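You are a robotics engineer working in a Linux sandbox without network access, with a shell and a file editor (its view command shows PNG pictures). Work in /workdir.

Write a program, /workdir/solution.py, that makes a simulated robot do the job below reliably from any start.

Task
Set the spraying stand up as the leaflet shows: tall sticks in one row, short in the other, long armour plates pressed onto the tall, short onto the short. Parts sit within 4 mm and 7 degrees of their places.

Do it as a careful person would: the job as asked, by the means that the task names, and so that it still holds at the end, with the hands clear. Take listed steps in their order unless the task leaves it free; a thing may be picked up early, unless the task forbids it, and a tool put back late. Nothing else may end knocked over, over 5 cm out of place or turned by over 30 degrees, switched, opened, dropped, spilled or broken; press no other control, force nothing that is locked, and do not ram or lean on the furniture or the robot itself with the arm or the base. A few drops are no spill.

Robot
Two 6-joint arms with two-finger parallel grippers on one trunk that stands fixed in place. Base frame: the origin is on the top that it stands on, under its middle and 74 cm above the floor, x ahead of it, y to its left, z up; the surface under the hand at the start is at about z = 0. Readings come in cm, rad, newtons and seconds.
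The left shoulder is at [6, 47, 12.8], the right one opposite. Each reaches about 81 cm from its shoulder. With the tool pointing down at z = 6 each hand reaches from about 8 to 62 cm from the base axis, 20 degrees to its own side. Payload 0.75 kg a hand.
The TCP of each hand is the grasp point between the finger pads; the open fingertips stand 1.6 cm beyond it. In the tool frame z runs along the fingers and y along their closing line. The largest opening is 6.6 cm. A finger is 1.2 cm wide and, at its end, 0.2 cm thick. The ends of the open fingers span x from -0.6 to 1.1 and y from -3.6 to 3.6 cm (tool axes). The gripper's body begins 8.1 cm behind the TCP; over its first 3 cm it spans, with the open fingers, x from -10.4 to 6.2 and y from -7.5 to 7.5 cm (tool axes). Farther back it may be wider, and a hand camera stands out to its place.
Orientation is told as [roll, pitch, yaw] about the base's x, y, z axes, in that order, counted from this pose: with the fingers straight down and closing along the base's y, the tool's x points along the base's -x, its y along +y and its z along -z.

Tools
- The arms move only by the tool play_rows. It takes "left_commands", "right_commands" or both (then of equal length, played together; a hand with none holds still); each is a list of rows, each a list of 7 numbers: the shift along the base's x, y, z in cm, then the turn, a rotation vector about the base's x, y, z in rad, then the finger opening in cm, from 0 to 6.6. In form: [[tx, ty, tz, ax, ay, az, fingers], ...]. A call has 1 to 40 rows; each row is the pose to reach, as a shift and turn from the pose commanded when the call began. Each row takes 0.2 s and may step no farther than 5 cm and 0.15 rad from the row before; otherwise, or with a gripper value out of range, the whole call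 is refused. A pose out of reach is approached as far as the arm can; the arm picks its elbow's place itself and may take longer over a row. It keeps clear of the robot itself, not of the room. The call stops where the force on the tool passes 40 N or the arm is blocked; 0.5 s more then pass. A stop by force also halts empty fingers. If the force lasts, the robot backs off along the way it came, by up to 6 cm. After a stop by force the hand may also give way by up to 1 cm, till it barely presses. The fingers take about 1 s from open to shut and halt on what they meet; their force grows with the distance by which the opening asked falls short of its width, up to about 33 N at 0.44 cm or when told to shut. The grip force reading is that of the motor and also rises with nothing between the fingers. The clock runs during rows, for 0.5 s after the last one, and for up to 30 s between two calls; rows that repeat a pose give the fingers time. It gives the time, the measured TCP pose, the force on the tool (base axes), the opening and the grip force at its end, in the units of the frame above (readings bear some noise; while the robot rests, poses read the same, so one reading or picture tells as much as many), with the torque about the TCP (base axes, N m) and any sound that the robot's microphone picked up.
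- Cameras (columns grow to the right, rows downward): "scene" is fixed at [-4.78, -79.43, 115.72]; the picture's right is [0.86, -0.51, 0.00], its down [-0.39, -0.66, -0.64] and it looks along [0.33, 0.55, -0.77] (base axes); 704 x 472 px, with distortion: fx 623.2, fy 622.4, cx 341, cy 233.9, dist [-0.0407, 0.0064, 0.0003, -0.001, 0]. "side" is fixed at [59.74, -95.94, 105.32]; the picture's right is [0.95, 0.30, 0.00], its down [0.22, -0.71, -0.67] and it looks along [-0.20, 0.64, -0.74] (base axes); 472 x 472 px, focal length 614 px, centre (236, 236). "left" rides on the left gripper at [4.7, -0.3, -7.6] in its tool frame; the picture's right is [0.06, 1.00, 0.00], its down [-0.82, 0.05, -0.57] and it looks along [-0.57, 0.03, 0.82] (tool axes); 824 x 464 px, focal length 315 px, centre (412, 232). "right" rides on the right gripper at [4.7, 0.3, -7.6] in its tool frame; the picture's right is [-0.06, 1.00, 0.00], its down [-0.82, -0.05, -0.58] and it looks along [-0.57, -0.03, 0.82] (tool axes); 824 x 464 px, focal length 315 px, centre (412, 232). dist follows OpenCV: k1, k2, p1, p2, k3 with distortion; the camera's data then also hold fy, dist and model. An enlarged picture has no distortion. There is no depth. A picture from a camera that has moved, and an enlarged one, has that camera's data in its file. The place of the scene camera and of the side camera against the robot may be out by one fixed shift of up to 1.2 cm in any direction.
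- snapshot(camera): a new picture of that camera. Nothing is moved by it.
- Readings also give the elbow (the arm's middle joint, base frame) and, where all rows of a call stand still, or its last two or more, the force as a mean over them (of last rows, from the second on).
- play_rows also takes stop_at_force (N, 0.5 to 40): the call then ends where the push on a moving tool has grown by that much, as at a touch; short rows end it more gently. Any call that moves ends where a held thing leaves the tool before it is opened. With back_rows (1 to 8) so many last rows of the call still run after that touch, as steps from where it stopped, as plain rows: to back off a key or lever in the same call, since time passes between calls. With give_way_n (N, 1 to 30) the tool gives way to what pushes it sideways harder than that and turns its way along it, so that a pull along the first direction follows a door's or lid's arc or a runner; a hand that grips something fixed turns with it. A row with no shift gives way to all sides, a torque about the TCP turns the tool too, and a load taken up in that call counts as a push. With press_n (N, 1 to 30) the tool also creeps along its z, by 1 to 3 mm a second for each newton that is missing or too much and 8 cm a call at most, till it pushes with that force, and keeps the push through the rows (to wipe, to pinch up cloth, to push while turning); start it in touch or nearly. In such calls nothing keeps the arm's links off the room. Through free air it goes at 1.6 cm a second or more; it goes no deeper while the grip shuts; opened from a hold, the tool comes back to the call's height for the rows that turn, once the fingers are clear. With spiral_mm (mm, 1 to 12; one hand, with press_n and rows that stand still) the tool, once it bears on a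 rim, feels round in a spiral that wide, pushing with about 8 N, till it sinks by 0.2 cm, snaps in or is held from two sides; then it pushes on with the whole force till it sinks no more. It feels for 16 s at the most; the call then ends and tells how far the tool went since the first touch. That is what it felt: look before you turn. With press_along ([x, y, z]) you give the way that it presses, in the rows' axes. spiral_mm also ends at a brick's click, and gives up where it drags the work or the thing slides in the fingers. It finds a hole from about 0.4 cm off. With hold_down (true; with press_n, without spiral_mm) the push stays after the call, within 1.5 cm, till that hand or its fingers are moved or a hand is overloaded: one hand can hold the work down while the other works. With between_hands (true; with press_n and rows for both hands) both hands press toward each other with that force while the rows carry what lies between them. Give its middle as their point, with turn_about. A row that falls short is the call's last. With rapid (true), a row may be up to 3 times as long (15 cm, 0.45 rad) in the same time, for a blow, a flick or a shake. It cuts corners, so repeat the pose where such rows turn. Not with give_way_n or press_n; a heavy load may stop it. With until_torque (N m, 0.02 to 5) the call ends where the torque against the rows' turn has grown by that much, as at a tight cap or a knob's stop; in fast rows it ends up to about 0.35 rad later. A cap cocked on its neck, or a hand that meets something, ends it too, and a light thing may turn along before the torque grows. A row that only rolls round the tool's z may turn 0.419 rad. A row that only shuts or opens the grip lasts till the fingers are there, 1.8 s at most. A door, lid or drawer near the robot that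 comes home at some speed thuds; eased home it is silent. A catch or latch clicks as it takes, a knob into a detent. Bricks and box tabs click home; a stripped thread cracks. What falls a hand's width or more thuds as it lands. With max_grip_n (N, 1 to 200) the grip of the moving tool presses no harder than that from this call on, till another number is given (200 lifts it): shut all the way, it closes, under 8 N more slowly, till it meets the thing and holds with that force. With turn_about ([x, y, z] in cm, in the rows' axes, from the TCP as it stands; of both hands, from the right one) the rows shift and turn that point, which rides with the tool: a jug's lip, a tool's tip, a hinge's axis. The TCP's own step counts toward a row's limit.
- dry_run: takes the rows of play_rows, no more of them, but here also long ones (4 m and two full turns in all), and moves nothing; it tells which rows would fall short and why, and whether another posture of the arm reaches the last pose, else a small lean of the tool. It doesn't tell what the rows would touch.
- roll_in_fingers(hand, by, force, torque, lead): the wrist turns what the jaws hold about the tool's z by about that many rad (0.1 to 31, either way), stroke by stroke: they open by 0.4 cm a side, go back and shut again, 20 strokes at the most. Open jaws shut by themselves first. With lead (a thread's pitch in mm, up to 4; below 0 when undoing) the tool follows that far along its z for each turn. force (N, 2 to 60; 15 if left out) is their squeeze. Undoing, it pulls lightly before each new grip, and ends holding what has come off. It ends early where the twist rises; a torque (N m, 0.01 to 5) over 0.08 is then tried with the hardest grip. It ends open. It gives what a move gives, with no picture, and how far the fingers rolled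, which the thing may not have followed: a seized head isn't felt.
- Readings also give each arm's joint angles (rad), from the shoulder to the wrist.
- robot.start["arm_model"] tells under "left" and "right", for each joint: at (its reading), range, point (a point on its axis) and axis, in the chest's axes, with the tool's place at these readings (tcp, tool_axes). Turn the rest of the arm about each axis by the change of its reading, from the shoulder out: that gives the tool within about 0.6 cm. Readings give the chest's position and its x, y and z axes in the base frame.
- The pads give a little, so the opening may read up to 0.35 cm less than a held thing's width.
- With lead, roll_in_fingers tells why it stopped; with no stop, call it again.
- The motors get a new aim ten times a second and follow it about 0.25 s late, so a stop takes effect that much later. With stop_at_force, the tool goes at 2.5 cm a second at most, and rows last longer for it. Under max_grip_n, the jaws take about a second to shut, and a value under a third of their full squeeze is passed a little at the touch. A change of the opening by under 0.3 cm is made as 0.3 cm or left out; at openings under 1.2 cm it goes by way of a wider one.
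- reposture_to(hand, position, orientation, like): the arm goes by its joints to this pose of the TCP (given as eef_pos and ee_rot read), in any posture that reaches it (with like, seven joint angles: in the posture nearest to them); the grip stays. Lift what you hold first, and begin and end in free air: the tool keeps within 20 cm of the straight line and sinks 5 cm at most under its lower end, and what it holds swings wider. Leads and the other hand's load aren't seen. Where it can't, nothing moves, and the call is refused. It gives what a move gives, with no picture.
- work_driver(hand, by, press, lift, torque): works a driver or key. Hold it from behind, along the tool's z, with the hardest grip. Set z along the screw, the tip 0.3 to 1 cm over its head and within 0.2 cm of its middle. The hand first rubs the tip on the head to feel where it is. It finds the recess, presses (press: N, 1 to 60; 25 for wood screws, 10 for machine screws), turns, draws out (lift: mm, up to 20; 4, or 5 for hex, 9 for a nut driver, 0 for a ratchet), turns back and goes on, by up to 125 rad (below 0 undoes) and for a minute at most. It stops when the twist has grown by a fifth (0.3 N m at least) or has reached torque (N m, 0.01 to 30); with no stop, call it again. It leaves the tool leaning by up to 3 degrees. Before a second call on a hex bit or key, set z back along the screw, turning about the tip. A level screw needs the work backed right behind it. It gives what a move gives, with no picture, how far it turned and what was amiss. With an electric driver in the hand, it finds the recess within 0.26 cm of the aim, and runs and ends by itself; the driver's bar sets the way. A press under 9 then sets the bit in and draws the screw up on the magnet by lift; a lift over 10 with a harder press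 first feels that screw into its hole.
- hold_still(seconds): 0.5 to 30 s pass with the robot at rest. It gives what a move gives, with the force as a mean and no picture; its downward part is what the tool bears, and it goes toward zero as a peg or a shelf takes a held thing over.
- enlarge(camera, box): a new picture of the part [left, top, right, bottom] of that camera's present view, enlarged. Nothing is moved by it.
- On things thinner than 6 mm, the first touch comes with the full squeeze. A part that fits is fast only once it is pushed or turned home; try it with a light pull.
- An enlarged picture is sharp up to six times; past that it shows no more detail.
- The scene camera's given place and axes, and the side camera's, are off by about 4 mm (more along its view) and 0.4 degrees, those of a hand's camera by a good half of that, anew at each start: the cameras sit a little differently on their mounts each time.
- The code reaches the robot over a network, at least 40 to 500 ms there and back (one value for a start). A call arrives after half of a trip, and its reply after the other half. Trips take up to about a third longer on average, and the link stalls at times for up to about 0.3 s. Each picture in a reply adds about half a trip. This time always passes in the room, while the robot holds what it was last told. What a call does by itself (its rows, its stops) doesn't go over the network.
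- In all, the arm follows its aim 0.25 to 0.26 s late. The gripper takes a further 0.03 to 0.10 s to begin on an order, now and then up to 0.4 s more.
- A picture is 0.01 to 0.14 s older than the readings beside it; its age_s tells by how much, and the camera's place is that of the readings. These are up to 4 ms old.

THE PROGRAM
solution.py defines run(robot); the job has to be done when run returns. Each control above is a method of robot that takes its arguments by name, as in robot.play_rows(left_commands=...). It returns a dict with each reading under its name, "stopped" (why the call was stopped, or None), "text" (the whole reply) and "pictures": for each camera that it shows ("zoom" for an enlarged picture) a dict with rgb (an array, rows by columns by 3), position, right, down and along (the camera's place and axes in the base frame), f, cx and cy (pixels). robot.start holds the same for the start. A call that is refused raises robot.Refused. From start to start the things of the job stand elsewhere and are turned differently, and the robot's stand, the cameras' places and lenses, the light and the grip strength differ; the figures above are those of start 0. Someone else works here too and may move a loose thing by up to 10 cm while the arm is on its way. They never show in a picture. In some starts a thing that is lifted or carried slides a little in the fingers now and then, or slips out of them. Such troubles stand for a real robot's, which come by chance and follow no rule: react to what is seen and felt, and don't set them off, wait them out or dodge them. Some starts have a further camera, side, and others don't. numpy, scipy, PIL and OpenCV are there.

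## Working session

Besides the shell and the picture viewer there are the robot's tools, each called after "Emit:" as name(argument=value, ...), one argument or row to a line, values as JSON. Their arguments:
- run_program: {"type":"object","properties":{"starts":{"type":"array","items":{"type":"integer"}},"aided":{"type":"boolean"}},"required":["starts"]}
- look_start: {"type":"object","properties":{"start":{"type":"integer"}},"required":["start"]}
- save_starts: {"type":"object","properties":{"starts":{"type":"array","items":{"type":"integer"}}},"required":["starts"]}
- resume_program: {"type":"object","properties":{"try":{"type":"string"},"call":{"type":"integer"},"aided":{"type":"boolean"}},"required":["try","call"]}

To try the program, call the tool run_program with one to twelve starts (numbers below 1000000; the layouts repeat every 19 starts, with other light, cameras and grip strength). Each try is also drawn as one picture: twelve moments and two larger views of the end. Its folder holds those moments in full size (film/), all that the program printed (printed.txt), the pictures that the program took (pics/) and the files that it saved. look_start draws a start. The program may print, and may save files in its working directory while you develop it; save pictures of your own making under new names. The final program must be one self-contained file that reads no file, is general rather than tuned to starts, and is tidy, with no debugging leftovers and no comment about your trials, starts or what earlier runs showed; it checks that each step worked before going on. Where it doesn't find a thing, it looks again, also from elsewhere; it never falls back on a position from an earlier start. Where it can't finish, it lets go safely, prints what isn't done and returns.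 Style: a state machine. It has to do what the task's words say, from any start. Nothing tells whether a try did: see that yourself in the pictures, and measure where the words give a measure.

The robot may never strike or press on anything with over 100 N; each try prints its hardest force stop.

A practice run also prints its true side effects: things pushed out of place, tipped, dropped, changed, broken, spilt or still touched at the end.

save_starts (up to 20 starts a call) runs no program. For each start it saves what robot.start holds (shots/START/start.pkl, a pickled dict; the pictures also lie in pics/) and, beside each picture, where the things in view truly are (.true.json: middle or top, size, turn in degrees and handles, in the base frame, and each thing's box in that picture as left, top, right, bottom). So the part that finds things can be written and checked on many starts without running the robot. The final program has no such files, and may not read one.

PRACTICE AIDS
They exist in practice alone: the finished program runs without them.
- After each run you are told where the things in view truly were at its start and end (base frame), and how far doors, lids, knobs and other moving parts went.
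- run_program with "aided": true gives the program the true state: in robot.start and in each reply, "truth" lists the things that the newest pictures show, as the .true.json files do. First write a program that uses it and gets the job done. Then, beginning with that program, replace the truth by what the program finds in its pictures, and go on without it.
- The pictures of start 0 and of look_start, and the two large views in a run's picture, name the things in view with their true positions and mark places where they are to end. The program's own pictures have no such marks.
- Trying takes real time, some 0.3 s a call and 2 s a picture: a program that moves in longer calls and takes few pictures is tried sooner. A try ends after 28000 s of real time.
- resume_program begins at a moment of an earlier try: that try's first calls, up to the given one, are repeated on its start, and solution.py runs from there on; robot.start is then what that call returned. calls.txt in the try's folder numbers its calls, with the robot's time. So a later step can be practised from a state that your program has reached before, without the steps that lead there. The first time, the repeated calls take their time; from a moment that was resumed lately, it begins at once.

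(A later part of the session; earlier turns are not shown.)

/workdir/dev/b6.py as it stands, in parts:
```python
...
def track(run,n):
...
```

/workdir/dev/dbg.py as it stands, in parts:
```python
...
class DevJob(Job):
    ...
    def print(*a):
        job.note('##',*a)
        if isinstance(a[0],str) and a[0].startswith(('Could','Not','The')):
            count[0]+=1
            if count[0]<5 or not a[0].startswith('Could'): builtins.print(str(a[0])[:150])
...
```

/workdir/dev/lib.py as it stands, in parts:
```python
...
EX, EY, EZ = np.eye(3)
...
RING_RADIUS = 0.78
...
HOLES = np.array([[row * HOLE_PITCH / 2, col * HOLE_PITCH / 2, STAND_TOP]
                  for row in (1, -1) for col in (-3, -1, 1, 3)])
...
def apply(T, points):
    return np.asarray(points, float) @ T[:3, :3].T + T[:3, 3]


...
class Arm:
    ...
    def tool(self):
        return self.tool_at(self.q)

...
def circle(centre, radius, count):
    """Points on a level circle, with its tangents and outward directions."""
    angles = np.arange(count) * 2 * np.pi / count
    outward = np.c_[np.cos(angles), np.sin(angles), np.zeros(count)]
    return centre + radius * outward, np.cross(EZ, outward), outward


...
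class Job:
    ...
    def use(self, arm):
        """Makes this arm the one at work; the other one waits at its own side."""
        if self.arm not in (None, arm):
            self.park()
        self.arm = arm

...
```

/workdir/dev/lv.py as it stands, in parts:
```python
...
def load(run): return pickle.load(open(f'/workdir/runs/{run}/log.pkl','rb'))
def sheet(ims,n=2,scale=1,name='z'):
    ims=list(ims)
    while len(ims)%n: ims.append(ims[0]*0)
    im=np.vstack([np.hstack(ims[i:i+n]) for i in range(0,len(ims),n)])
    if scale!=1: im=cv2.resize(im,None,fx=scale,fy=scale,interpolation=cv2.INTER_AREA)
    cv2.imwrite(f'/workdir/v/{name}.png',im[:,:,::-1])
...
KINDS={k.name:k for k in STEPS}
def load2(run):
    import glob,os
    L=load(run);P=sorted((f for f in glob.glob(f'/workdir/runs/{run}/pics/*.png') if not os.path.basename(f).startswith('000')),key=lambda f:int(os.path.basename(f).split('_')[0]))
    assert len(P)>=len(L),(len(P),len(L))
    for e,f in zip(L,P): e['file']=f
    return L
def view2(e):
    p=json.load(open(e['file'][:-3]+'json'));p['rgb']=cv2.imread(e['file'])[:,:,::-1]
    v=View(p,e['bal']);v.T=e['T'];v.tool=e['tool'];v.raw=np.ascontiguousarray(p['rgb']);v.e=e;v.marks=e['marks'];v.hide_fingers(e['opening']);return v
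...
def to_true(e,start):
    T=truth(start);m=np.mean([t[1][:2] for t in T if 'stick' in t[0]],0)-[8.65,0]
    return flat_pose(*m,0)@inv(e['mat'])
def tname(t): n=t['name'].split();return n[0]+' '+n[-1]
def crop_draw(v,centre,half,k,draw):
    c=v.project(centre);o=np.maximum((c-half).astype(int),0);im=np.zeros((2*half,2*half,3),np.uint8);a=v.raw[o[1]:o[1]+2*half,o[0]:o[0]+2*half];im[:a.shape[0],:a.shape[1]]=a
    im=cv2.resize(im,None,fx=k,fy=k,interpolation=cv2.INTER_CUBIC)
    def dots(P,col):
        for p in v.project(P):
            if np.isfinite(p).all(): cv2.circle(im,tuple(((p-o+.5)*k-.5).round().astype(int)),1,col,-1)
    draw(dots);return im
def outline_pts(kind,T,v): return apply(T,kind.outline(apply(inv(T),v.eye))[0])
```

Emit:
run_program(
  starts=[6,0],
  aided=true,
)

```text
start 6: the program ran to its end; ended at 495 s after 279 calls; force stops 0; side effects: prep stick is still touched; picture: runs/015_start6/film.png
truly, at the start (base frame, cm): tall painting stick middle [39.0, 19.0, 6.1], turned -90.0 degrees; tall painting stick middle [39.0, 24.0, 6.1], turned -90.0 degrees; tall painting stick middle [39.0, 29.0, 6.1], turned -90.0 degrees; tall painting stick middle [39.0, 34.0, 6.1], turned -90.0 degrees; short painting stick middle [39.0, -19.0, 4.6], turned -90.0 degrees; short painting stick middle [39.0, -24.0, 4.6], turned -90.0 degrees; short painting stick middle [39.0, -29.0, 4.6], turned -90.0 degrees; short painting stick middle [39.0, -34.0, 4.6], turned -90.0 degrees; long bent armour plate middle [26.3, -9.1, 1.5], turned 150.0 degrees; long bent armour plate middle [26.6, 39.2, 1.5], turned -12.0 degrees; long bent armour plate middle [22.6, 7.8, 1.5], turned -118.0 degrees; long bent armour plate middle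 [16.7, 16.4, 1.5], turned -46.0 degrees; short bent armour plate middle [26.5, -1.2, 1.5], turned 69.0 degrees; short bent armour plate middle [26.3, -34.2, 1.5], turned 84.0 degrees; short bent armour plate middle [23.0, -20.1, 1.5], turned -138.0 degrees; short bent armour plate middle [14.2, -23.9, 0.7], turned 74.0 degrees
truly, at the end (base frame, cm): tall painting stick middle [40.0, -6.2, 6.8], turned -58.0 degrees; tall painting stick middle [32.5, 47.6, 20.7], turned -44.0 degrees; tall painting stick middle [25.4, 17.4, 1.4], turned -149.0 degrees; tall painting stick middle [40.0, 15.2, 1.4], turned -90.0 degrees; short painting stick middle [39.0, -19.0, 4.6], turned -90.0 degrees; short painting stick middle [39.0, -24.0, 4.6], turned -90.0 degrees; short painting stick middle [39.0, -29.0, 4.6], turned -90.0 degrees; short painting stick middle [39.0, -34.0, 4.6], turned -90.0 degrees; long bent armour plate middle [26.3, -9.1, 1.5], turned 150.0 degrees; long bent armour plate middle [26.6, 39.2, 1.5], turned -12.0 degrees; long bent armour plate middle [22.6, 7.8, 1.5], turned -118.0 degrees; long bent armour plate middle [16.7, 16.4, 1.5], turned -46.0 degrees; short bent armour plate middle [26.5, -1.2, 1.5], turned 69.0 degrees; short bent armour plate middle [26.3, -34.2, 1.5], turned 84.0 degrees; short bent armour plate middle [23.0, -20.1, 1.5], turned -138.0 degrees; short bent armour plate middle [14.2, -23.9, 0.7], turned 74.0 degrees
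Could not put a stick into its hole: the tall stick does not go into its hole
Could not put a stick into its hole: the tall stick does not go into its hole
Could not line the part up just above its place: the tall stick does not come over its place
Could not line the part up just above its place: the tall stick does not come over its place
Not done: tall stick 2, tall stick 3, long plate 1, long plate 2, long plate 3, long plate 4, short stick 1, short stick 2, short stick 3, short stick
real 908 cpu 30 troubles 7

start 0: the program ran to its end; ended at 886 s after 559 calls; force stops 0; side effects: none; picture: runs/015_start0/film.png
truly, at the start (base frame, cm): tall painting stick middle [44.0, 9.0, 6.1], turned -90.0 degrees; tall painting stick middle [44.0, 14.0, 6.1], turned -90.0 degrees; tall painting stick middle [44.0, 19.0, 6.1], turned -90.0 degrees; tall painting stick middle [44.0, 24.0, 6.1], turned -90.0 degrees; short painting stick middle [44.0, -29.0, 4.6], turned -90.0 degrees; short painting stick middle [44.0, -34.0, 4.6], turned -90.0 degrees; short painting stick middle [44.0, -39.0, 4.6], turned -90.0 degrees; short painting stick middle [44.0, -44.0, 4.6], turned -90.0 degrees; long bent armour plate middle [35.1, 4.6, 1.5], turned -14.0 degrees; long bent armour plate middle [48.5, 31.5, 1.0], turned -19.0 degrees; long bent armour plate middle [15.6, -7.0, 0.7], turned -141.0 degrees; long bent armour plate middle [25.6, 23.4, 1.5], turned 119.0 degrees; short bent armour plate middle [38.7, -24.5, 1.5], turned 83.0 degrees; short bent armour plate middle [46.2, -48.2, 1.5], turned 133.0 degrees; short bent armour plate middle [23.2, -6.7, 1.5], turned 99.0 degrees; short bent armour plate middle [27.6, -32.7, 1.5], turned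 81.0 degrees
truly, at the end (base frame, cm): tall painting stick middle [44.2, -18.1, 6.5], turned -148.0 degrees; tall painting stick middle [44.2, -12.6, 6.5], turned -148.0 degrees; tall painting stick middle [44.0, -1.9, 6.5], turned -104.0 degrees; tall painting stick middle [44.1, -7.3, 6.5], turned -89.0 degrees; short painting stick middle [38.8, -18.1, 5.0], turned -116.0 degrees; short painting stick middle [38.8, -12.7, 5.0], turned 172.0 degrees; short painting stick middle [38.7, -7.3, 5.0], turned -153.0 degrees; short painting stick middle [38.6, -1.9, 5.0], turned -71.0 degrees; long bent armour plate middle [44.2, -18.1, 11.2], turned 91.0 degrees; long bent armour plate middle [44.1, -7.3, 11.2], turned -90.0 degrees; long bent armour plate middle [44.0, -1.9, 11.2], turned 90.0 degrees; long bent armour plate middle [44.2, -12.6, 11.2], turned 93.0 degrees; short bent armour plate middle [38.8, -12.7, 8.2], turned 91.0 degrees; short bent armour plate middle [38.7, -7.3, 8.2], turned -90.0 degrees; short bent armour plate middle [38.6, -1.9, 8.2], turned 90.0 degrees; short bent armour plate middle [38.8, -18.1, 8.2], turned 90.0 degrees
The stand is set up.
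real 1369 cpu 37 troubles 0
```

```bash
cd /workdir; cut -c1-190 runs/015_start6/trace.txt | head -90
```

```text
ORIENT>CHOOSE call 0-28 look 12 t None cpu 7.3 [0, -1, 1, 0]
CHOOSE>SEARCH call 28-28 look 12 t None cpu 0.0 
SEARCH>CHOOSE call 28-30 look 13 t None cpu 0.5 [0, -1, 2, 0]
CHOOSE>SEARCH call 30-30 look 13 t None cpu 0.0 
SEARCH>CHOOSE call 30-32 look 14 t None cpu 0.4 [0, -1, 2, 0]
CHOOSE>SEARCH call 32-32 look 14 t None cpu 0.0 
SEARCH>CHOOSE call 32-34 look 15 t None cpu 0.2 [0, -1, 2, 0]
CHOOSE>SEARCH call 34-34 look 15 t None cpu 0.0 
SEARCH>CHOOSE call 34-36 look 16 t None cpu 0.3 [0, -1, 2, 0]
CHOOSE>SEARCH call 36-36 look 16 t None cpu 0.0 
SEARCH>CHOOSE call 36-39 look 17 t None cpu 0.5 [0, -1, 2, 0]
CHOOSE>SEARCH call 39-39 look 17 t None cpu 0.0 
SEARCH>CHOOSE call 39-41 look 18 t None cpu 0.7 [0, -1, 2, 0]
CHOOSE>SEARCH call 41-41 look 18 t None cpu 0.0 
SEARCH>CHOOSE call 41-43 look 19 t None cpu 0.4 [0, -1, 2, 0]
CHOOSE>SEARCH call 43-43 look 19 t None cpu 0.0 
SEARCH>CHOOSE call 43-45 look 20 t None cpu 0.3 [0, -1, 2, 0]
CHOOSE>SEARCH call 45-45 look 20 t None cpu 0.0 
SEARCH>CHOOSE call 45-50 look 21 t None cpu 0.8 [0, -1, 2, 0]
CHOOSE>SEARCH call 50-50 look 21 t None cpu 0.0 
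SEARCH>CHOOSE call 50-52 look 22 t None cpu 0.4 [0, -2, 2, 0]
CHOOSE>SEARCH call 52-52 look 22 t None cpu 0.0 
SEARCH>CHOOSE call 52-54 look 23 t None cpu 0.5 [0, -2, 2, 0]
CHOOSE>SEARCH call 54-54 look 23 t None cpu 0.0 
SEARCH>CHOOSE call 54-56 look 24 t None cpu 0.4 [0, -2, 2, 0]
CHOOSE>SEARCH call 56-56 look 24 t None cpu 0.0 
SEARCH>CHOOSE call 56-58 look 25 t None cpu 0.8 [0, -2, 2, 0]
CHOOSE>SEARCH call 58-58 look 25 t None cpu 0.0 
SEARCH>CHOOSE call 58-60 look 26 t None cpu 0.7 [0, -2, 2, 0]
CHOOSE>APPROACH call 60-60 look 26 t None cpu 1.4 left tall stick [39.23 18.49  6.15] up[-0.  0.  1.] w1.2 -> 0 cost 2.7 z[ 0.51  0.14 -0.85]
APPROACH>GRIP call 60-63 look 27 t None cpu 0.4 
GRIP>CARRY call 63-69 look 28 t 161.2 cpu 0.1 
CARRY>ALIGN call 69-71 look 29 t 166.4 cpu 0.1  hold [1.22 0.05 2.59] found 0.85 seen 1.00 miss [0.2  3.01]
ALIGN>INSERT call 71-78 look 32 t None cpu 0.3  hold [1.21 0.05 2.64] found 0.85 seen 1.00 miss [0.09 1.68]
INSERT>RELEASE call 78-85 look 34 t None cpu 0.2  hold [1.13 0.06 2.69] found 0.87 seen 1.00 miss [0.05 0.07]
RELEASE>CHECK call 85-87 look 34 t 186.0 cpu 0.0 
CHECK>CHOOSE call 87-88 look 35 t None cpu 0.3 [-0.03  0.01 -0.    0.14 -0.24  0.44]False
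CHOOSE>APPROACH call 88-88 look 35 t None cpu 0.1 left tall stick [39.37 33.55  6.18] up[-0.  0.  1.] w1.2 -> 3 cost 2.2 z[ 0.35 -0.2  -0.91]
APPROACH>GRIP call 88-90 look 36 t None cpu 0.2 
GRIP>CARRY call 90-98 look 37 t 205.5 cpu 0.1 
CARRY>ALIGN call 98-100 look 38 t 210.3 cpu 0.1  hold [0.96 0.06 2.76] found 0.87 seen 1.00 miss [0.18 2.71]
ALIGN>INSERT call 100-109 look 42 t None cpu 0.4  hold [0.96 0.06 2.73] found 0.85 seen 1.00 miss [0.11 1.82]
INSERT>RELEASE call 109-115 look 44 t None cpu 0.1  hold [0.88 0.07 2.84] found 0.87 seen 1.00 miss [ 0.05 -0.01]
RELEASE>CHECK call 115-117 look 44 t 230.5 cpu 0.0 
CHECK>CHOOSE call 117-118 look 45 t None cpu 0.2 [ 0.01  0.01 -0.01 -0.09 -0.15  0.65]False
CHOOSE>APPROACH call 118-118 look 45 t None cpu 0.1 left tall stick [39.36 28.53  6.13] up[-0.  0.  1.] w1.2 -> 2 cost 2.3 z[ 0.35 -0.2  -0.91]
APPROACH>GRIP call 118-120 look 46 t None cpu 0.2 
GRIP>CARRY call 120-125 look 47 t 244.4 cpu 0.1 
CARRY>ALIGN call 125-127 look 48 t 249.9 cpu 0.1  hold [0.96 0.06 2.81] found 0.87 seen 1.00 miss [0.31 2.83]
ALIGN>INSERT call 127-137 look 52 t None cpu 0.5  hold [0.92 0.07 2.86] found 0.90 seen 1.00 miss [0.11 1.58]
## Could not put a stick into its hole: the tall stick does not go into its hole
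INSERT>RECOVER call 137-144 look 54 t None cpu 0.2  hold [0.64 0.08 2.71] found 0.80 seen 1.00 miss [0.55 0.74]
RECOVER>CARRY call 144-145 look 54 t 271.4 cpu 0.0  hold [0.64 0.08 2.71] found 0.80 seen 1.00 miss [0.27 1.67]
CARRY>ALIGN call 145-147 look 55 t 274.4 cpu 0.1  hold [0.78 0.12 2.91] found 0.90 seen 1.00 miss [0.36 4.37]
ALIGN>CARRY call 147-148 look 56 t None cpu 0.1  hold [1.1  0.08 2.82] found 0.88 seen 1.00 miss [1.15 4.47]
CARRY>ALIGN call 148-150 look 57 t 278.1 cpu 0.1  hold [1.09 0.08 2.83] found 0.93 seen 1.00 miss [0.31 2.98]
ALIGN>INSERT call 150-153 look 59 t None cpu 0.2  hold [1.11 0.08 2.79] found 0.93 seen 1.00 miss [0.03 2.3 ]
## Could not put a stick into its hole: the tall stick does not go into its hole
INSERT>RECOVER call 153-160 look 61 t None cpu 0.2  hold [1.41 0.1  2.38] found 0.93 seen 1.00 miss [0.18 2.28]
RECOVER>CARRY call 160-161 look 61 t 291.9 cpu 0.0  hold [1.41 0.1  2.38] found 0.93 seen 1.00 miss [0.47 2.34]
CARRY>ALIGN call 161-164 look 62 t 298.6 cpu 0.1  hold [1.32 0.11 2.45] found 0.95 seen 1.00 miss [0.49 2.17]
## Could not line the part up just above its place: the tall stick does not come over its place
ALIGN>RECOVER call 164-178 look 66 t 314.0 cpu 0.3  hold [1.6  0.08 2.01] found 0.97 seen 1.00 miss [0.27 2.19]
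RECOVER>CARRY call 178-179 look 66 t 315.8 cpu 0.0  hold [1.6  0.08 2.01] found 0.97 seen 1.00 miss [0.32 2.2 ]
CARRY>ALIGN call 179-181 look 67 t 319.0 cpu 0.1  hold [1.62 0.07 1.96] found 0.98 seen 1.00 miss [0.19 2.99]
## Could not line the part up just above its place: the tall stick does not come over its place
ALIGN>RECOVER call 181-195 look 71 t 334.8 cpu 0.4  hold [1.63 0.06 1.97] found 0.93 seen 1.00 miss [0.16 2.21]
RECOVER>CARRY call 195-196 look 71 t 336.8 cpu 0.0  hold [1.63 0.06 1.97] found 0.93 seen 1.00 miss [0.02 2.42]
CARRY>ALIGN call 196-198 look 72 t 338.6 cpu 0.1  hold [1.63 0.07 1.97] found 0.97 seen 1.00 miss [0.29 3.25]
ALIGN>INSERT call 198-201 look 74 t None cpu 0.2  hold [1.63 0.06 1.97] found 0.90 seen 1.00 miss [0.12 2.18]
## Could not put a stick into its hole: the tall stick does not go into its hole
INSERT>RECOVER call 201-208 look 76 t None cpu 0.1  hold [1.6  0.08 1.55] found 0.91 seen 0.88 miss [0.46 2.18]
RECOVER>CARRY call 208-209 look 76 t 352.7 cpu 0.0  hold [1.6  0.08 1.55] found 0.91 seen 0.88 miss [0.44 2.2 ]
CARRY>LAY_ASIDE call 209-210 look 77 t None cpu 0.1  hold [1.59 0.07 1.53] found 0.91 seen 0.88 miss [0.48 2.22]
LAY_ASIDE>CHOOSE call 210-220 look 79 t None cpu 0.3 
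CHOOSE>SEARCH call 220-220 look 79 t None cpu 0.0 
SEARCH>CHOOSE call 220-223 look 80 t None cpu 0.2 [0, -2, 3, 0]
CHOOSE>SEARCH call 223-223 look 80 t None cpu 0.0 
SEARCH>CHOOSE call 223-226 look 81 t None cpu 0.4 [0, -2, 3, 0]
CHOOSE>SEARCH call 226-226 look 81 t None cpu 0.0 
SEARCH>CHOOSE call 226-228 look 82 t None cpu 0.4 [0, -2, 3, 0]
CHOOSE>SEARCH call 228-228 look 82 t None cpu 0.0 
SEARCH>CHOOSE call 228-230 look 83 t None cpu 0.3 [0, -2, 2, 0]
CHOOSE>SEARCH call 230-230 look 83 t None cpu 0.0 
SEARCH>CHOOSE call 230-233 look 84 t None cpu 0.4 [0, -2, 2, 0]
CHOOSE>SEARCH call 233-233 look 84 t None cpu 0.0 
SEARCH>CHOOSE call 233-235 look 85 t None cpu 0.3 [0, -1, 2, -1]
CHOOSE>SEARCH call 235-235 look 85 t None cpu 0.0 
SEARCH>CHOOSE call 235-237 look 86 t None cpu 0.3 [0, -1, 2, -1]
CHOOSE>SEARCH call 237-237 look 86 t None cpu 0.0 
```

View /workdir/runs/015_start0/film.png

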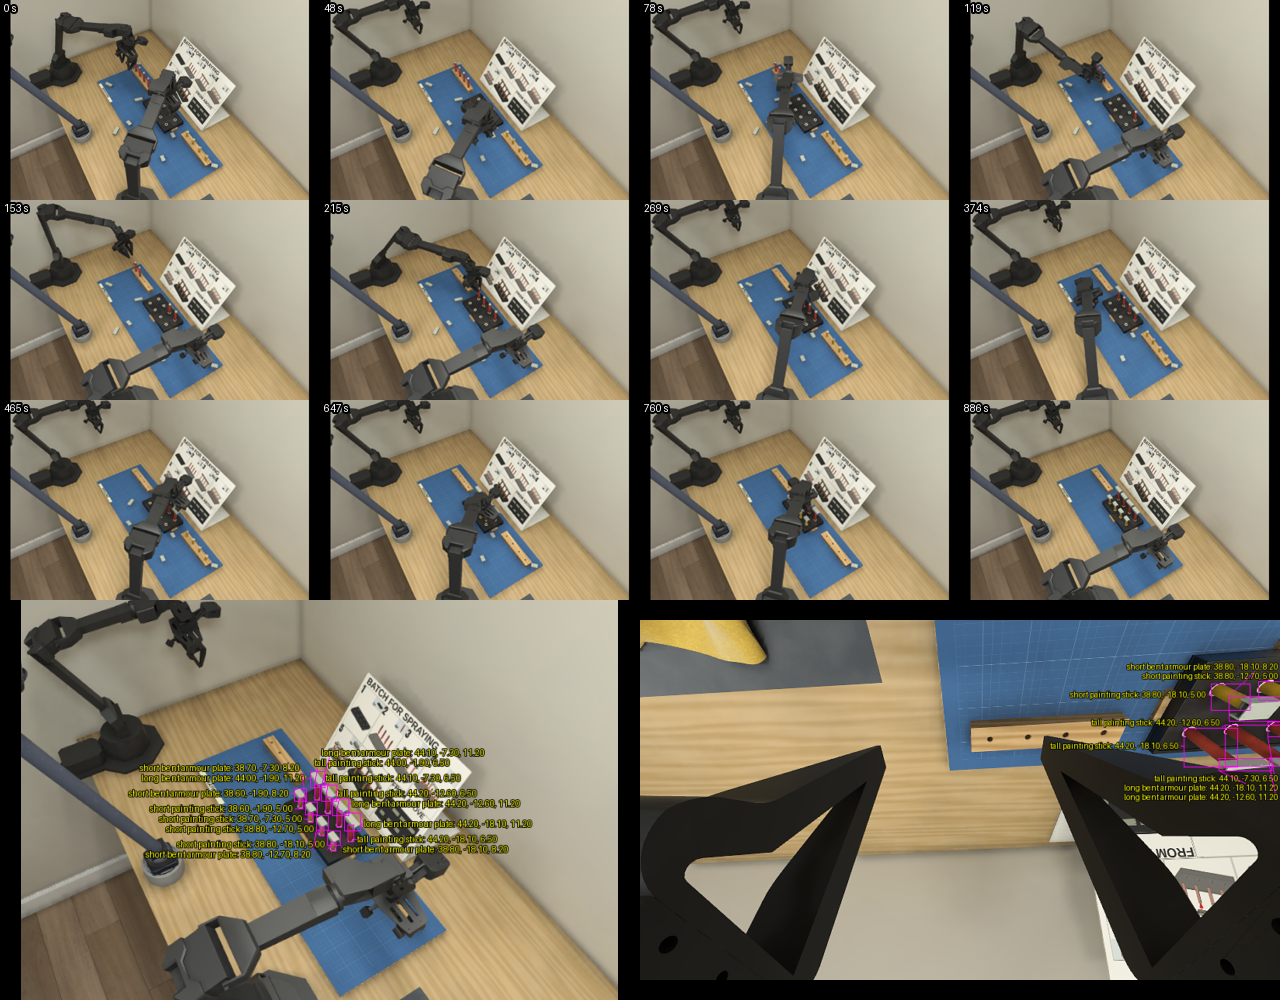

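```bash
cd /workdir/dev; cat > c5.py <<'E'
from lv import *
# usage: run start i j ... : held part vs truth
run,st=sys.argv[1],int(sys.argv[2]);L=load2(run);ims=[]
for i in map(int,sys.argv[3:]):
    e=L[i];v=view2(e);W=to_true(e,st);kind=KINDS[e['hold'][0]]
    ts=[t for t in e['truth'] or [] if tname(t)==kind.name]
    t=min(ts,key=lambda t:np.linalg.norm(apply(W,v.tool[:3,3])-t['centre'])) if ts else None
    H=L[i+1]['hold'] if L[i+1]['hold'] else e['hold'];T=v.tool@H[1]
    print(i,e['state'],'marks',e['marks'],'est',(W@T)[:3,3],'tilt %.1f'%np.degrees(np.arccos(T[2,2])),'true',t and (t['centre'],t['tilt']),'stand',(W@e['stand'])[:2,3],'%.2f'%np.degrees((W@e['stand'])[1,0]),'tool',(W@v.tool)[:3,3])
    def dr(d):
        d(outline_pts(kind,T,v),(0,255,0))
        for h in apply(e['stand'],HOLES): d(circle(h,RING_RADIUS,16)[0],(255,0,255))
    ims.append(crop_draw(v,apply(T,-kind.half*EZ*0.5),100,2,dr))
sheet(ims,4)
E
python3 c5.py 015_start6 6 49 50 51 52 53 58 59 60
```

```text
49 ALIGN marks 161 est [38.91  2.99  8.18] tilt 0.2 true ([39.0, 3.0, 8.1], 1) stand [36.36  0.06] -0.13 tool [38.85  3.3  11.18]
50 ALIGN marks 157 est [39.03  2.95  8.01] tilt 0.7 true ([39.1, 3.0, 7.9], 1) stand [36.36  0.06] -0.13 tool [38.95  3.27 10.99]
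51 ALIGN marks 159 est [39.04  2.93  8.13] tilt 0.8 true ([39.1, 2.9, 8.0], 1) stand [36.36  0.06] -0.14 tool [38.96  3.26 11.12]
52 INSERT marks 151 est [38.99  3.04  7.61] tilt 2.5 true ([39.1, 3.0, 7.5], 3) stand [36.36  0.06] -0.19 tool [38.9   3.41 10.59]
53 INSERT marks 147 est [39.02  3.01  7.22] tilt 9.5 true ([39.1, 3.1, 6.9], 5) stand [36.36  0.06] -0.20 tool [38.92  3.54  9.96]
58 ALIGN marks 136 est [39.03  2.77  8.85] tilt 0.3 true ([39.1, 2.7, 8.7], 1) stand [36.36  0.07] -0.21 tool [38.96  3.15 11.83]
59 INSERT marks 140 est [39.25  2.49  8.87] tilt 2.9 true ([39.3, 2.5, 8.7], 3) stand [36.35  0.07] -0.22 tool [39.15  2.76 11.75]
60 INSERT marks 142 est [38.94  1.9   8.75] tilt 10.0 true ([39.0, 1.9, 8.6], 10) stand [36.36  0.09] -0.24 tool [38.72  2.   11.51]
```

View /workdir/v/z.png

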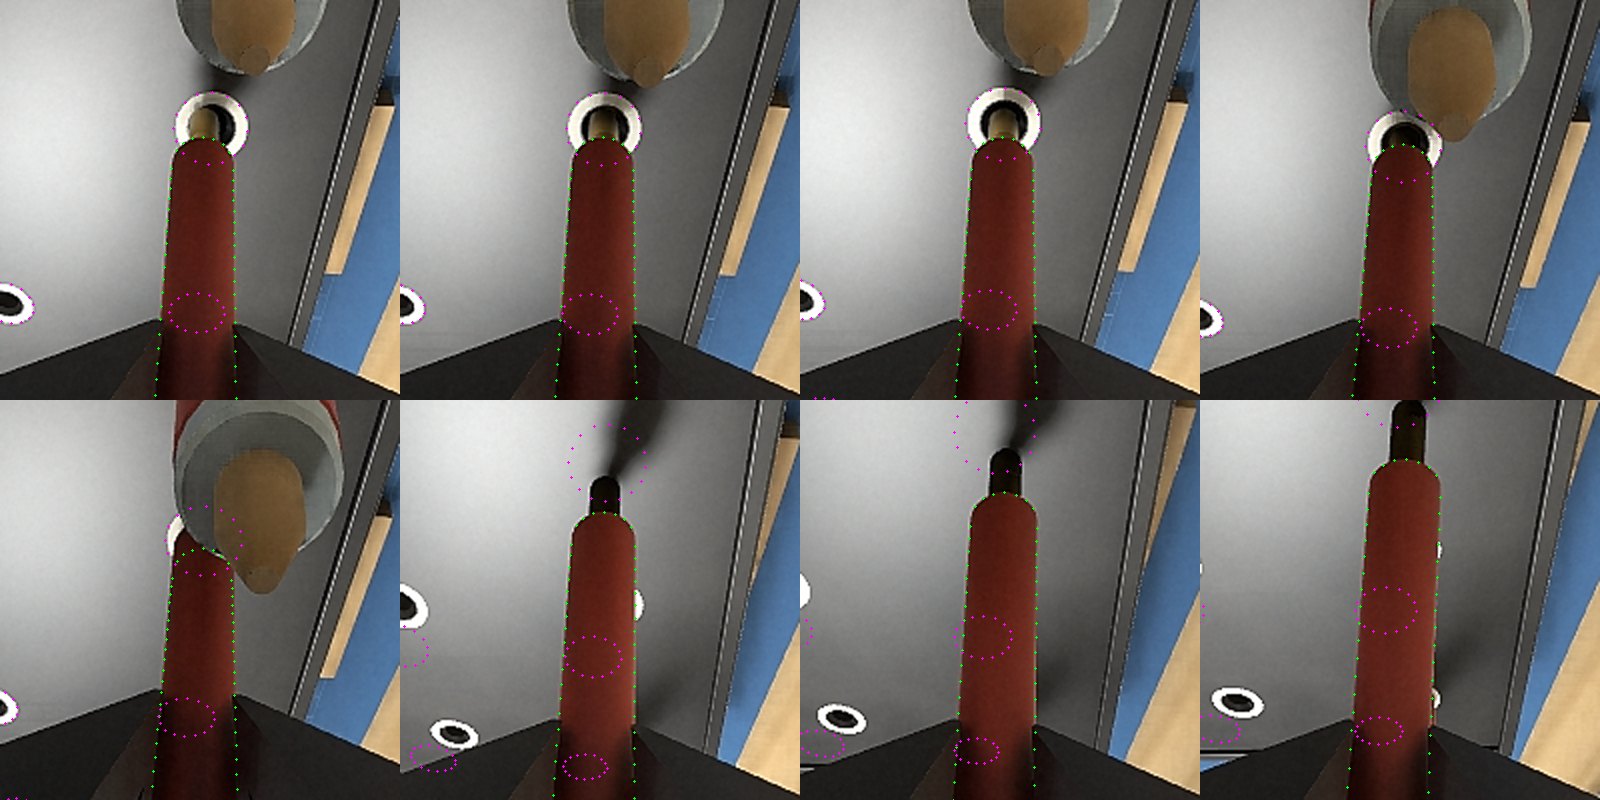

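```bash
cd /workdir/dev; cat > c6.py <<'E'
from b6 import *
import matplotlib; matplotlib.use('Agg'); import matplotlib.pyplot as plt
R=track('015_start0',0)
fig,ax=plt.subplots(2,6,figsize=(20,9))
for r,h in enumerate(('left','right')):
  S=[o for o in R if o['h']==h]
  for j in range(6):
    mv=np.array([(o['q']-o['q0'])[j] for o in S])*1000;sl=np.array([o['slack'][j] for o in S])*1000;last=np.array([(o['c'][-1]-o['c'][-2])[j] for o in S])*1000
    ax[r,j].scatter(np.arcsinh(mv/2),sl,c=[o['i'] for o in S],s=10);ax[r,j].set_ylim(-20,20);ax[r,j].grid();ax[r,j].set_title(f'{h} J{j+1}')
plt.tight_layout();plt.savefig('../v/z.png',dpi=80)
E
python3 c6.py
```

```text
Traceback (most recent call last):
  File "/workdir/dev/c6.py", line 2, in <module>
    import matplotlib; matplotlib.use('Agg'); import matplotlib.pyplot as plt
    ^^^^^^^^^^^^^^^^^
ModuleNotFoundError: No module named 'matplotlib'
```

View /workdir/v/z.png

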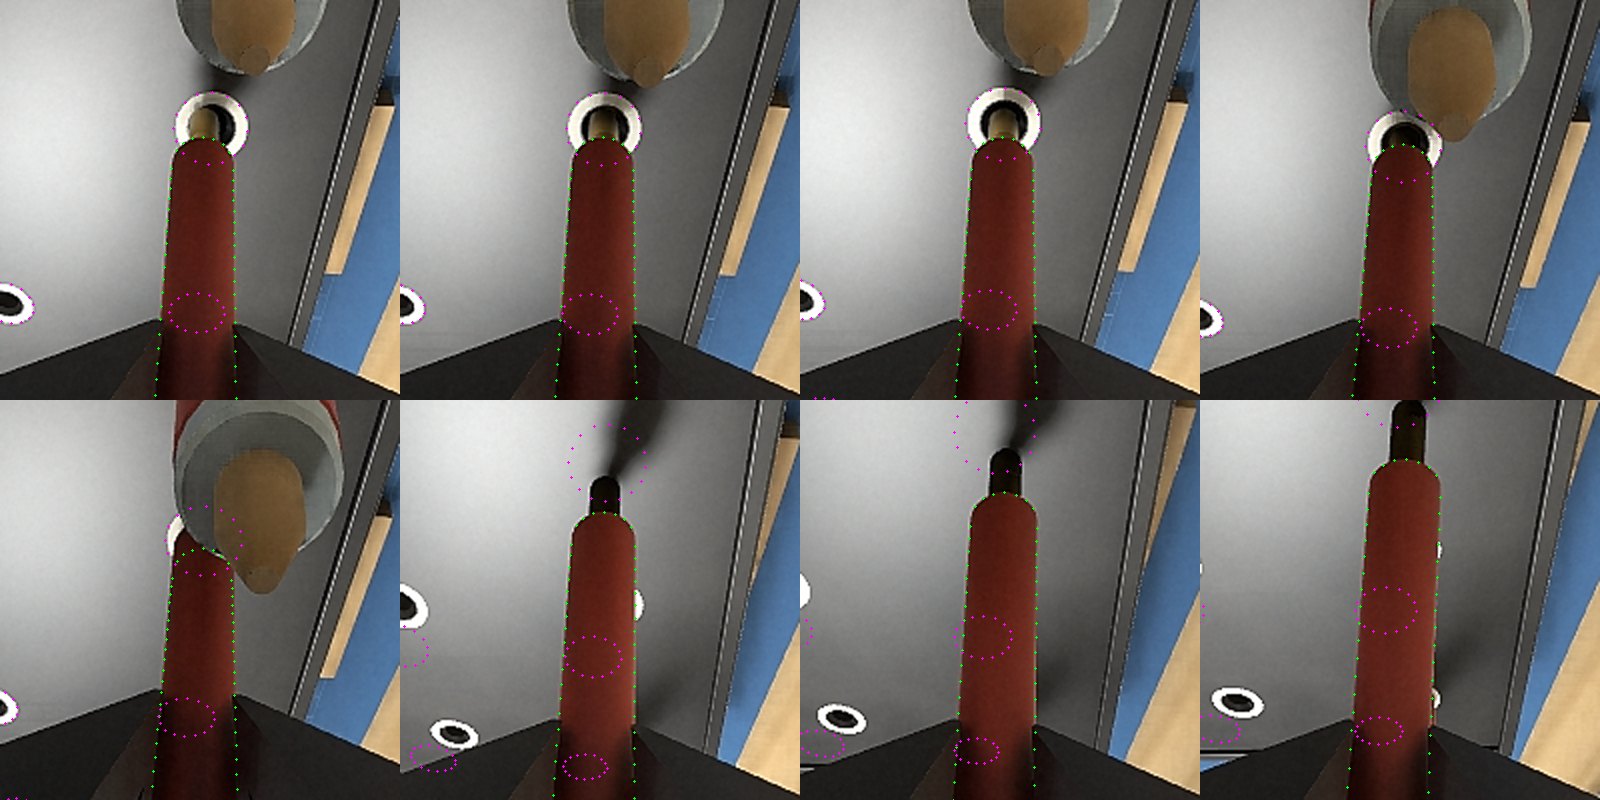

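```bash
cd /workdir/dev; cat >> lv.py <<'E'

def plot(x,y,c=None,xr=None,yr=None,title='',w=300,h=300):
    x,y=np.asarray(x,float),np.asarray(y,float);xr=xr or (np.nanmin(x),np.nanmax(x)+1e-9);yr=yr or (np.nanmin(y),np.nanmax(y)+1e-9)
    im=np.full((h,w,3),255,np.uint8);X=lambda v:int((v-xr[0])/(xr[1]-xr[0])*(w-1));Y=lambda v:int((yr[1]-v)/(yr[1]-yr[0])*(h-1))
    for v in np.linspace(*yr,9): cv2.line(im,(0,Y(v)),(w,Y(v)),(220,220,220))
    cv2.line(im,(X(0),0),(X(0),h),(150,150,150));cv2.line(im,(0,Y(0)),(w,Y(0)),(150,150,150));cv2.rectangle(im,(0,0),(w-1,h-1),(0,0,0))
    c=np.zeros(len(x)) if c is None else np.asarray(c,float);c=(c-c.min())/(np.ptp(c)+1e-9)
    for a,b,k in zip(x,y,c):
        if np.isfinite(a+b): cv2.circle(im,(X(a),Y(np.clip(b,*yr))),2,(int(255*k),60,int(255-255*k)),-1)
    cv2.putText(im,f'{title} y{yr[0]:.3g}..{yr[1]:.3g}',(4,14),0,0.45,(0,0,0),1,cv2.LINE_AA);return im
E
cat > c6.py <<'E'
from b6 import *
R=track(sys.argv[1],int(sys.argv[2]));ims=[]
for r,h in enumerate(('left','right')):
  S=[o for o in R if o['h']==h]
  for j in range(6):
    mv=np.array([(o['q']-o['q0'])[j] for o in S])*1000;sl=np.array([o['slack'][j] for o in S])*1000
    ims.append(plot(np.arcsinh(mv/2),sl,[o['i'] for o in S],(-8,8),(-20,20),f'{h} J{j+1}'))
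sheet(ims,6)
E
python3 c6.py 015_start0 0
```

```text
left [-0.03 -0.01  0.8 ] [ 0.99 -0.63  0.08] [ -5.77  -6.71 -13.22   2.07]
right [-0.06 -0.02  0.61] [-0.68 -0.77  0.04] [-6.81 -3.54 -6.48  5.64]
```

View /workdir/v/z.png

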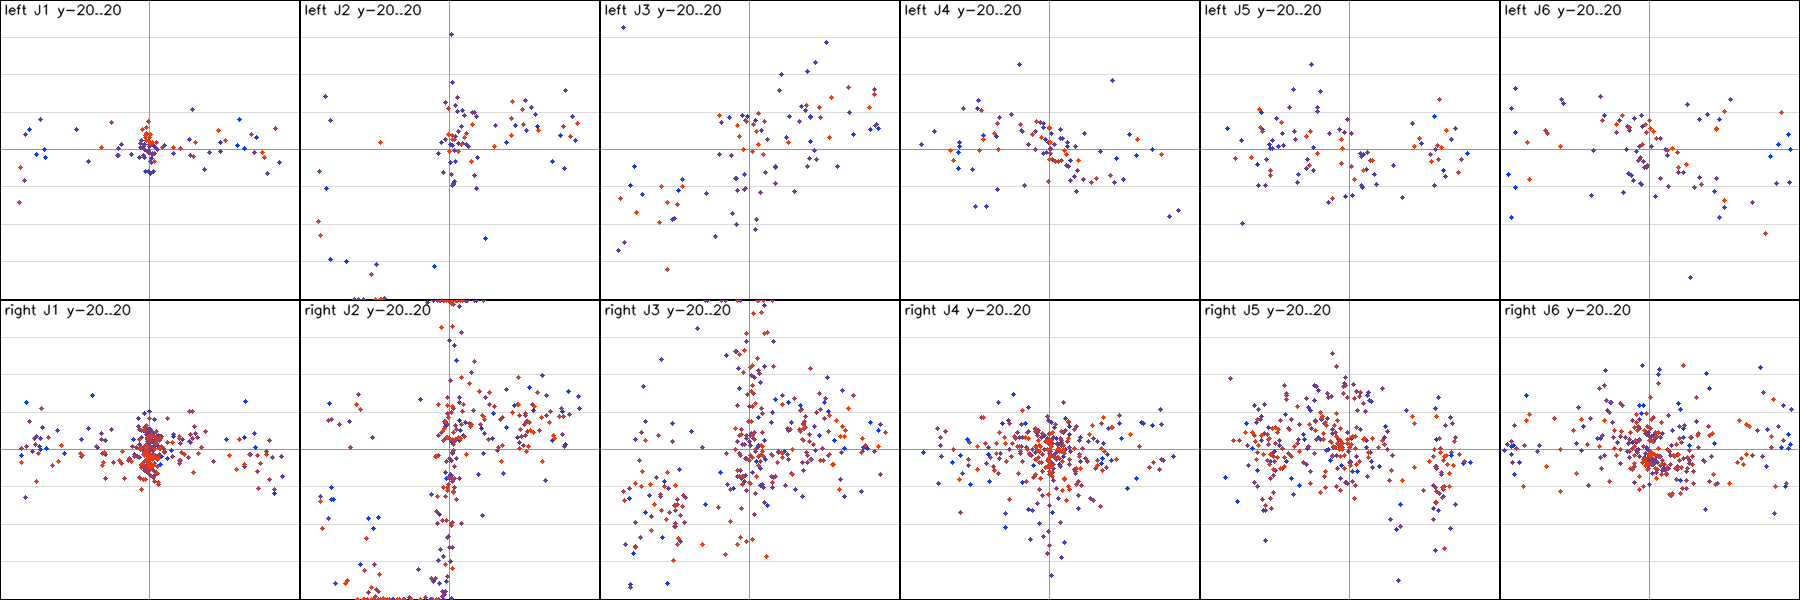

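```bash
cd /workdir/dev; cat > c7.py <<'E'
from b6 import *
run,n,a,b=sys.argv[1],*map(int,sys.argv[2:5])
R={o['i']:o for o in track(run,n)};L={e['call']-1:e for e in load(run)};C=pickle.load(open(f'/workdir/runs/{run}/calls.pkl','rb'))
f=lambda v:' '.join(f'{x*1000:6.1f}' for x in v);q=None
for i in range(a,b):
    if i in R:
        o=R[i];q0=o['q0'] if q is None else q;print(i,'n%2d'%o['n'],'cmd',f(o['c'][-1]-o['c'][0]),'| moved',f(o['q']-q0),'| slack',f(o['slack']),np.round(o['F']).astype(int));q=o['q']
    elif i in L and q is not None: print(i,L[i]['state'].ljust(52),'crept',f(L[i]['q']-q));q=L[i]['q']
E
python3 c7.py 015_start6 6 88 146
```

```text
left [0.01 0.01 0.65] [ 0.74 -0.75  0.21] [-3.61 -5.18 15.54  9.4 ]
right [-0.07 -0.03  0.84] [-1.   -0.6  -0.01] [ -8.04  -6.34 -13.64   7.18]
88 n19 cmd -704.6 -850.3 1025.1  108.3  -27.7 -228.3 | moved -710.8 -882.6 1018.6  118.1  -24.1 -244.5 | slack    4.9    0.1    4.4   -6.6   -1.1    6.7 [-1  0  0]
89 APPROACH                                             crept   -0.5   -0.7    1.4    1.6    1.1   -2.0
90 n 5 cmd   13.9  102.5   43.8  -11.4 -135.0   12.2 | moved   21.7  100.7   47.2  -29.8 -134.9   34.1 | slack   -2.4    2.7   -0.7   10.0   -2.2  -13.2 [0 0 2]
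91 GRIP                                                 crept    0.0   -1.3    2.9    1.4    0.5   -1.3
92 n 8 cmd    0.3   70.4    0.5   23.2  -78.7  -25.5 | moved   -6.9   74.0   -0.5   33.7  -73.0  -39.9 | slack    4.8    0.4   -2.8   -1.8   -8.4    2.4 [-2  1  2]
93 n 3 cmd   -1.6    0.1    0.0    0.6   -5.5    0.1 | moved    0.8    0.8   -0.3    5.3  -11.1   -1.8 | slack    2.4   -0.2   -2.5   -6.5   -2.9    4.3 [0 0 2]
94 n 3 cmd   -0.9   -0.1   -0.0    2.2    3.4   -1.7 | moved   -0.2    0.2    0.1    2.1   -1.2   -3.8 | slack    1.6   -0.5   -2.7   -6.5    1.7    6.3 [-2  1  0]
95 n 3 cmd   -0.6   -0.1   -0.0    1.9    4.4   -2.6 | moved   -0.3   -0.3    1.5    1.2    7.0   -1.4 | slack    1.3   -0.3   -4.2   -5.7   -1.0    5.2 [-3  0  0]
96 n 3 cmd    0.0    0.0    0.0    0.0    0.0    0.0 | moved   -0.2    0.5   -0.8    1.0    2.4   -2.8 | slack    1.5   -0.7   -3.4   -6.7   -3.4    8.0 [-3  2  0]
97 n12 cmd    1.3  -71.0  -75.5  -15.7  120.4   19.9 | moved    3.0  -56.0  -70.7  -30.9  119.6   42.9 | slack   -0.3  -15.7   -7.9    8.5   -2.7  -14.9 [ 2  0 -6]
98 CARRY                                                crept    1.3   -0.7    1.2    1.5    0.6   -1.9
99 n18 cmd  496.7  508.6 -610.0    8.7  120.6  -32.4 | moved  494.4  493.0 -605.3   20.2  119.0  -45.6 | slack    0.7    2.4  -13.5   -4.5   -1.6    0.2 [-3  5  0]
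100 ALIGN                                                crept    1.2   -1.0    1.9   -3.1    1.5    3.7
101 n 5 cmd    3.5    5.3   30.5  -15.3  -26.3   20.1 | moved   -0.4    6.8   15.5  -12.2  -27.9   11.1 | slack    3.4    1.9   -0.5   -4.5   -1.5    5.5 [0 0 3]
102 ALIGN                                                crept    0.7   -1.9    3.0   -1.9    0.5    3.0
103 n 3 cmd   -0.5    0.1   -0.0    1.6   -5.6    3.2 | moved    0.4    2.0    2.3   -1.0  -12.1    8.3 | slack    1.7    1.9   -5.8    0.0    4.5   -2.6 [-1  1  1]
104 n 3 cmd    0.4    0.0   -0.0   -1.3   -1.1    2.5 | moved    0.8    0.9   -1.1   -2.9    4.0    2.7 | slack    1.3    1.0   -4.7    1.6   -0.6   -2.7 [-3  2  1]
105 n 3 cmd    0.9   -0.0   -0.0   -1.9    1.1    2.5 | moved   -0.0    0.4   -0.2    1.2    1.0   -0.9 | slack    2.3    0.7   -4.5   -1.5   -0.4    0.7 [-2  4  1]
106 ALIGN                                                crept    0.7   -1.0    2.7   -1.6    0.1    2.0
107 n 3 cmd    0.2    0.0   -0.0   -0.9   -3.4    1.0 | moved   -0.8    1.5   -2.9    1.9   -1.5   -2.3 | slack    2.5    0.2   -4.4   -2.7   -2.5    2.1 [-1  1  2]
108 ALIGN                                                crept    0.9   -1.1    3.1   -1.6   -0.4    2.4
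109 n 6 cmd    0.3   13.8   21.5    1.7  -22.9   -2.4 | moved    2.2   15.0   15.6   -3.3  -29.8    4.4 | slack   -0.2    0.0   -1.7    3.9    4.8   -7.1 [-2  3  0]
110 INSERT                                               crept    0.6   -0.9    0.5   -1.3    3.4    1.0
111 n 5 cmd    2.6    8.9   11.7   -3.1  -12.1    2.3 | moved   -0.4    9.4    5.0   -0.5  -12.6    1.8 | slack    2.2    0.4    4.4    2.6    1.9   -7.6 [ 2 -1  4]
112 n 3 cmd   -1.0    1.0   -0.6   -2.3    2.3    2.9 | moved   -0.3    0.3    2.3    2.1   -3.4   -1.9 | slack    1.5    1.0    1.5   -1.8    7.6   -2.8 [ 2 -2  5]
113 n 1 cmd   -0.5   -9.6   -4.6    2.6   -5.7   -2.2 | moved   -0.2   -0.2    0.4    0.1   -0.1   -0.2 | slack    1.1   -8.4   -3.5    0.7    2.1   -4.9 [ 0 -1 -1]
114 INSERT                                               crept    0.5   -1.4    1.8   -1.9    1.3    1.1
115 n 3 cmd    0.0    0.0    0.0    0.0    0.0    0.0 | moved   -0.3    1.5   -2.2    2.1    0.0   -1.9 | slack    0.9   -8.4   -3.1    0.5    0.7   -4.0 [0 0 0]
116 n 8 cmd   -8.6 -118.9    1.0   -5.3  111.9    3.0 | moved   -8.4 -107.1    8.7   -4.2  112.4    2.1 | slack    0.8  -20.5  -10.5   -0.5    0.2   -3.1 [ 1 -2 -3]
117 CHECK                                                crept    1.5   -1.6    3.1   -1.7    0.2    2.8
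118 n12 cmd -321.4 -420.7  529.2 -107.2 -104.8  247.6 | moved -324.2 -439.7  514.4 -102.5 -102.8  242.0 | slack    2.1   -1.5    1.2   -4.0   -2.1   -0.3 [-2  2  0]
119 APPROACH                                             crept    0.7   -1.0    1.5    0.9    0.0   -0.3
120 n 5 cmd   -5.0   79.9   23.8    4.9 -106.2   -5.2 | moved   -2.0   77.3   23.2   -4.1 -106.2    2.7 | slack   -1.6    2.2    0.1    4.2   -2.1   -7.9 [-1  0  2]
121 GRIP                                                 crept    0.6   -0.5    1.4   -0.2    0.1    0.0
122 n 8 cmd   -1.3   69.1    3.0    4.3  -69.4   -5.1 | moved   -6.5   69.0    3.7   14.7  -71.6  -14.2 | slack    3.0    2.9   -2.2   -5.9    0.0    1.2 [ 0 -1  4]
123 n 3 cmd    0.0    0.0    0.0    0.0    0.0    0.0 | moved   -0.0    1.7   -0.7    0.2    0.9   -0.2 | slack    3.1    1.1   -1.5   -6.1   -0.9    1.5 [-1  1  4]
124 n12 cmd   -2.0  -68.5  -74.2    2.4  116.0   -1.6 | moved    2.8  -52.5  -63.2  -10.1  117.5    8.2 | slack   -1.7  -14.8  -12.2    6.3   -2.4   -8.4 [ 0 -1 -5]
125 CARRY                                                crept    0.8   -0.7   -0.4    0.4    2.1   -0.1
126 n21 cmd  322.9  647.0 -875.4  323.5  374.7 -841.9 | moved  322.3  639.8 -885.9  328.0  373.1 -844.4 | slack   -2.0   -4.7   -1.1    3.1   -2.4   -5.9 [-4  5  0]
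127 ALIGN                                                crept    0.0   -1.3    3.1   -1.3    1.1   -0.4
128 n 3 cmd    1.7  -34.8   65.2   -3.1  -44.1  -11.5 | moved    0.6  -12.1   59.2    1.1  -52.5  -20.4 | slack   -0.9  -26.2    1.7    0.1    4.9    3.4 [  8 -11   0]
129 ALIGN                                                crept    0.7   -2.2    2.9   -2.8    2.0    1.8
130 n 3 cmd    0.3    0.1    0.0    1.5   -8.3   -0.6 | moved   -0.6    1.7   -2.1    2.3   -2.6    2.1 | slack   -0.7  -25.6    0.9    2.2   -2.8   -1.2 [ 7 -8  0]
131 n 3 cmd   -0.9    0.0   -0.0    1.5   -2.5    2.3 | moved   -0.3   -1.6    3.0    1.2   -3.3   -1.1 | slack   -1.2  -23.9   -2.0    2.5   -2.0    2.2 [ 4 -6 -1]
132 n 3 cmd   -0.2    0.0   -0.0    1.2   -2.9   -1.1 | moved    0.5   -1.3    9.2   -0.7  -16.3    2.0 | slack   -2.0  -22.6  -11.2    4.4   11.3   -0.8 [  8 -10   0]
133 ALIGN                                                crept    0.2   -0.7    1.6   -1.8    1.7    0.5
134 n 3 cmd    1.5    0.0    0.0   -1.9   -5.6    2.4 | moved   -0.3    0.5   -3.8    2.4   -1.3    1.5 | slack   -0.4  -22.3   -9.1    1.9    5.3   -0.4 [ 3 -2 -4]
135 n 3 cmd   -0.9   -0.0    0.0    1.3    4.8    1.6 | moved    0.2   -0.5   -0.2   -0.2    0.6    0.4 | slack   -1.4  -21.8   -8.8    3.5    9.4    0.8 [ 7 -7 -1]
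136 ALIGN                                                crept    0.1   -2.0    3.6   -2.1    0.7    0.7
137 n 7 cmd    1.5   19.4   26.3    0.2  -18.7   -4.0 | moved   -2.0    2.5   13.9    8.4  -15.7  -13.6 | slack    1.8   -2.9   -0.1   -2.6    5.7    9.7 [ 4 -3  3]
138 INSERT                                               crept    0.0   -2.5    4.9   -2.5   -0.5    2.0
139 n 6 cmd   -1.1    7.6   26.2    5.6  -26.1   -9.2 | moved   -0.5    2.9   16.0    4.5  -22.9   -4.7 | slack    1.2    4.4    5.2    1.0    3.2    3.3 [ 5 -4  9]
140 n 3 cmd   -1.6    1.4    0.7   -4.7    1.6    2.8 | moved   -0.4   -0.3    1.4    1.0   -1.8    1.5 | slack    0.0    6.1    4.5   -4.7    6.5    4.6 [ 5 -4  6]
141 n 3 cmd    0.1    8.5    6.2   -2.9    1.0   -0.1 | moved   -0.3    0.5   -0.6    0.3    0.5    3.2 | slack    0.4   14.1   11.2   -7.9    7.0    1.3 [ 2 -3 10]
142 n 3 cmd   -1.0  -18.8  -12.4    8.1   -3.8    4.7 | moved    0.4   -0.4    0.7   -1.6   -1.4    4.9 | slack   -1.0   -4.3   -1.8    1.8    4.7    1.1 [ 2 -3  3]
143 INSERT                                               crept   -0.0   -2.3    3.6   -2.0    1.1    1.5
144 n 8 cmd    0.7  -32.4  -53.6  -17.7   67.1   33.1 | moved    1.1    1.3  -42.4  -19.7   67.6   27.1 | slack   -1.4  -35.7  -16.6    5.8    3.2    5.6 [  0   0 -10]
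145 CARRY                                                crept    0.8   -1.2    0.6   -3.2    3.0    3.3
```

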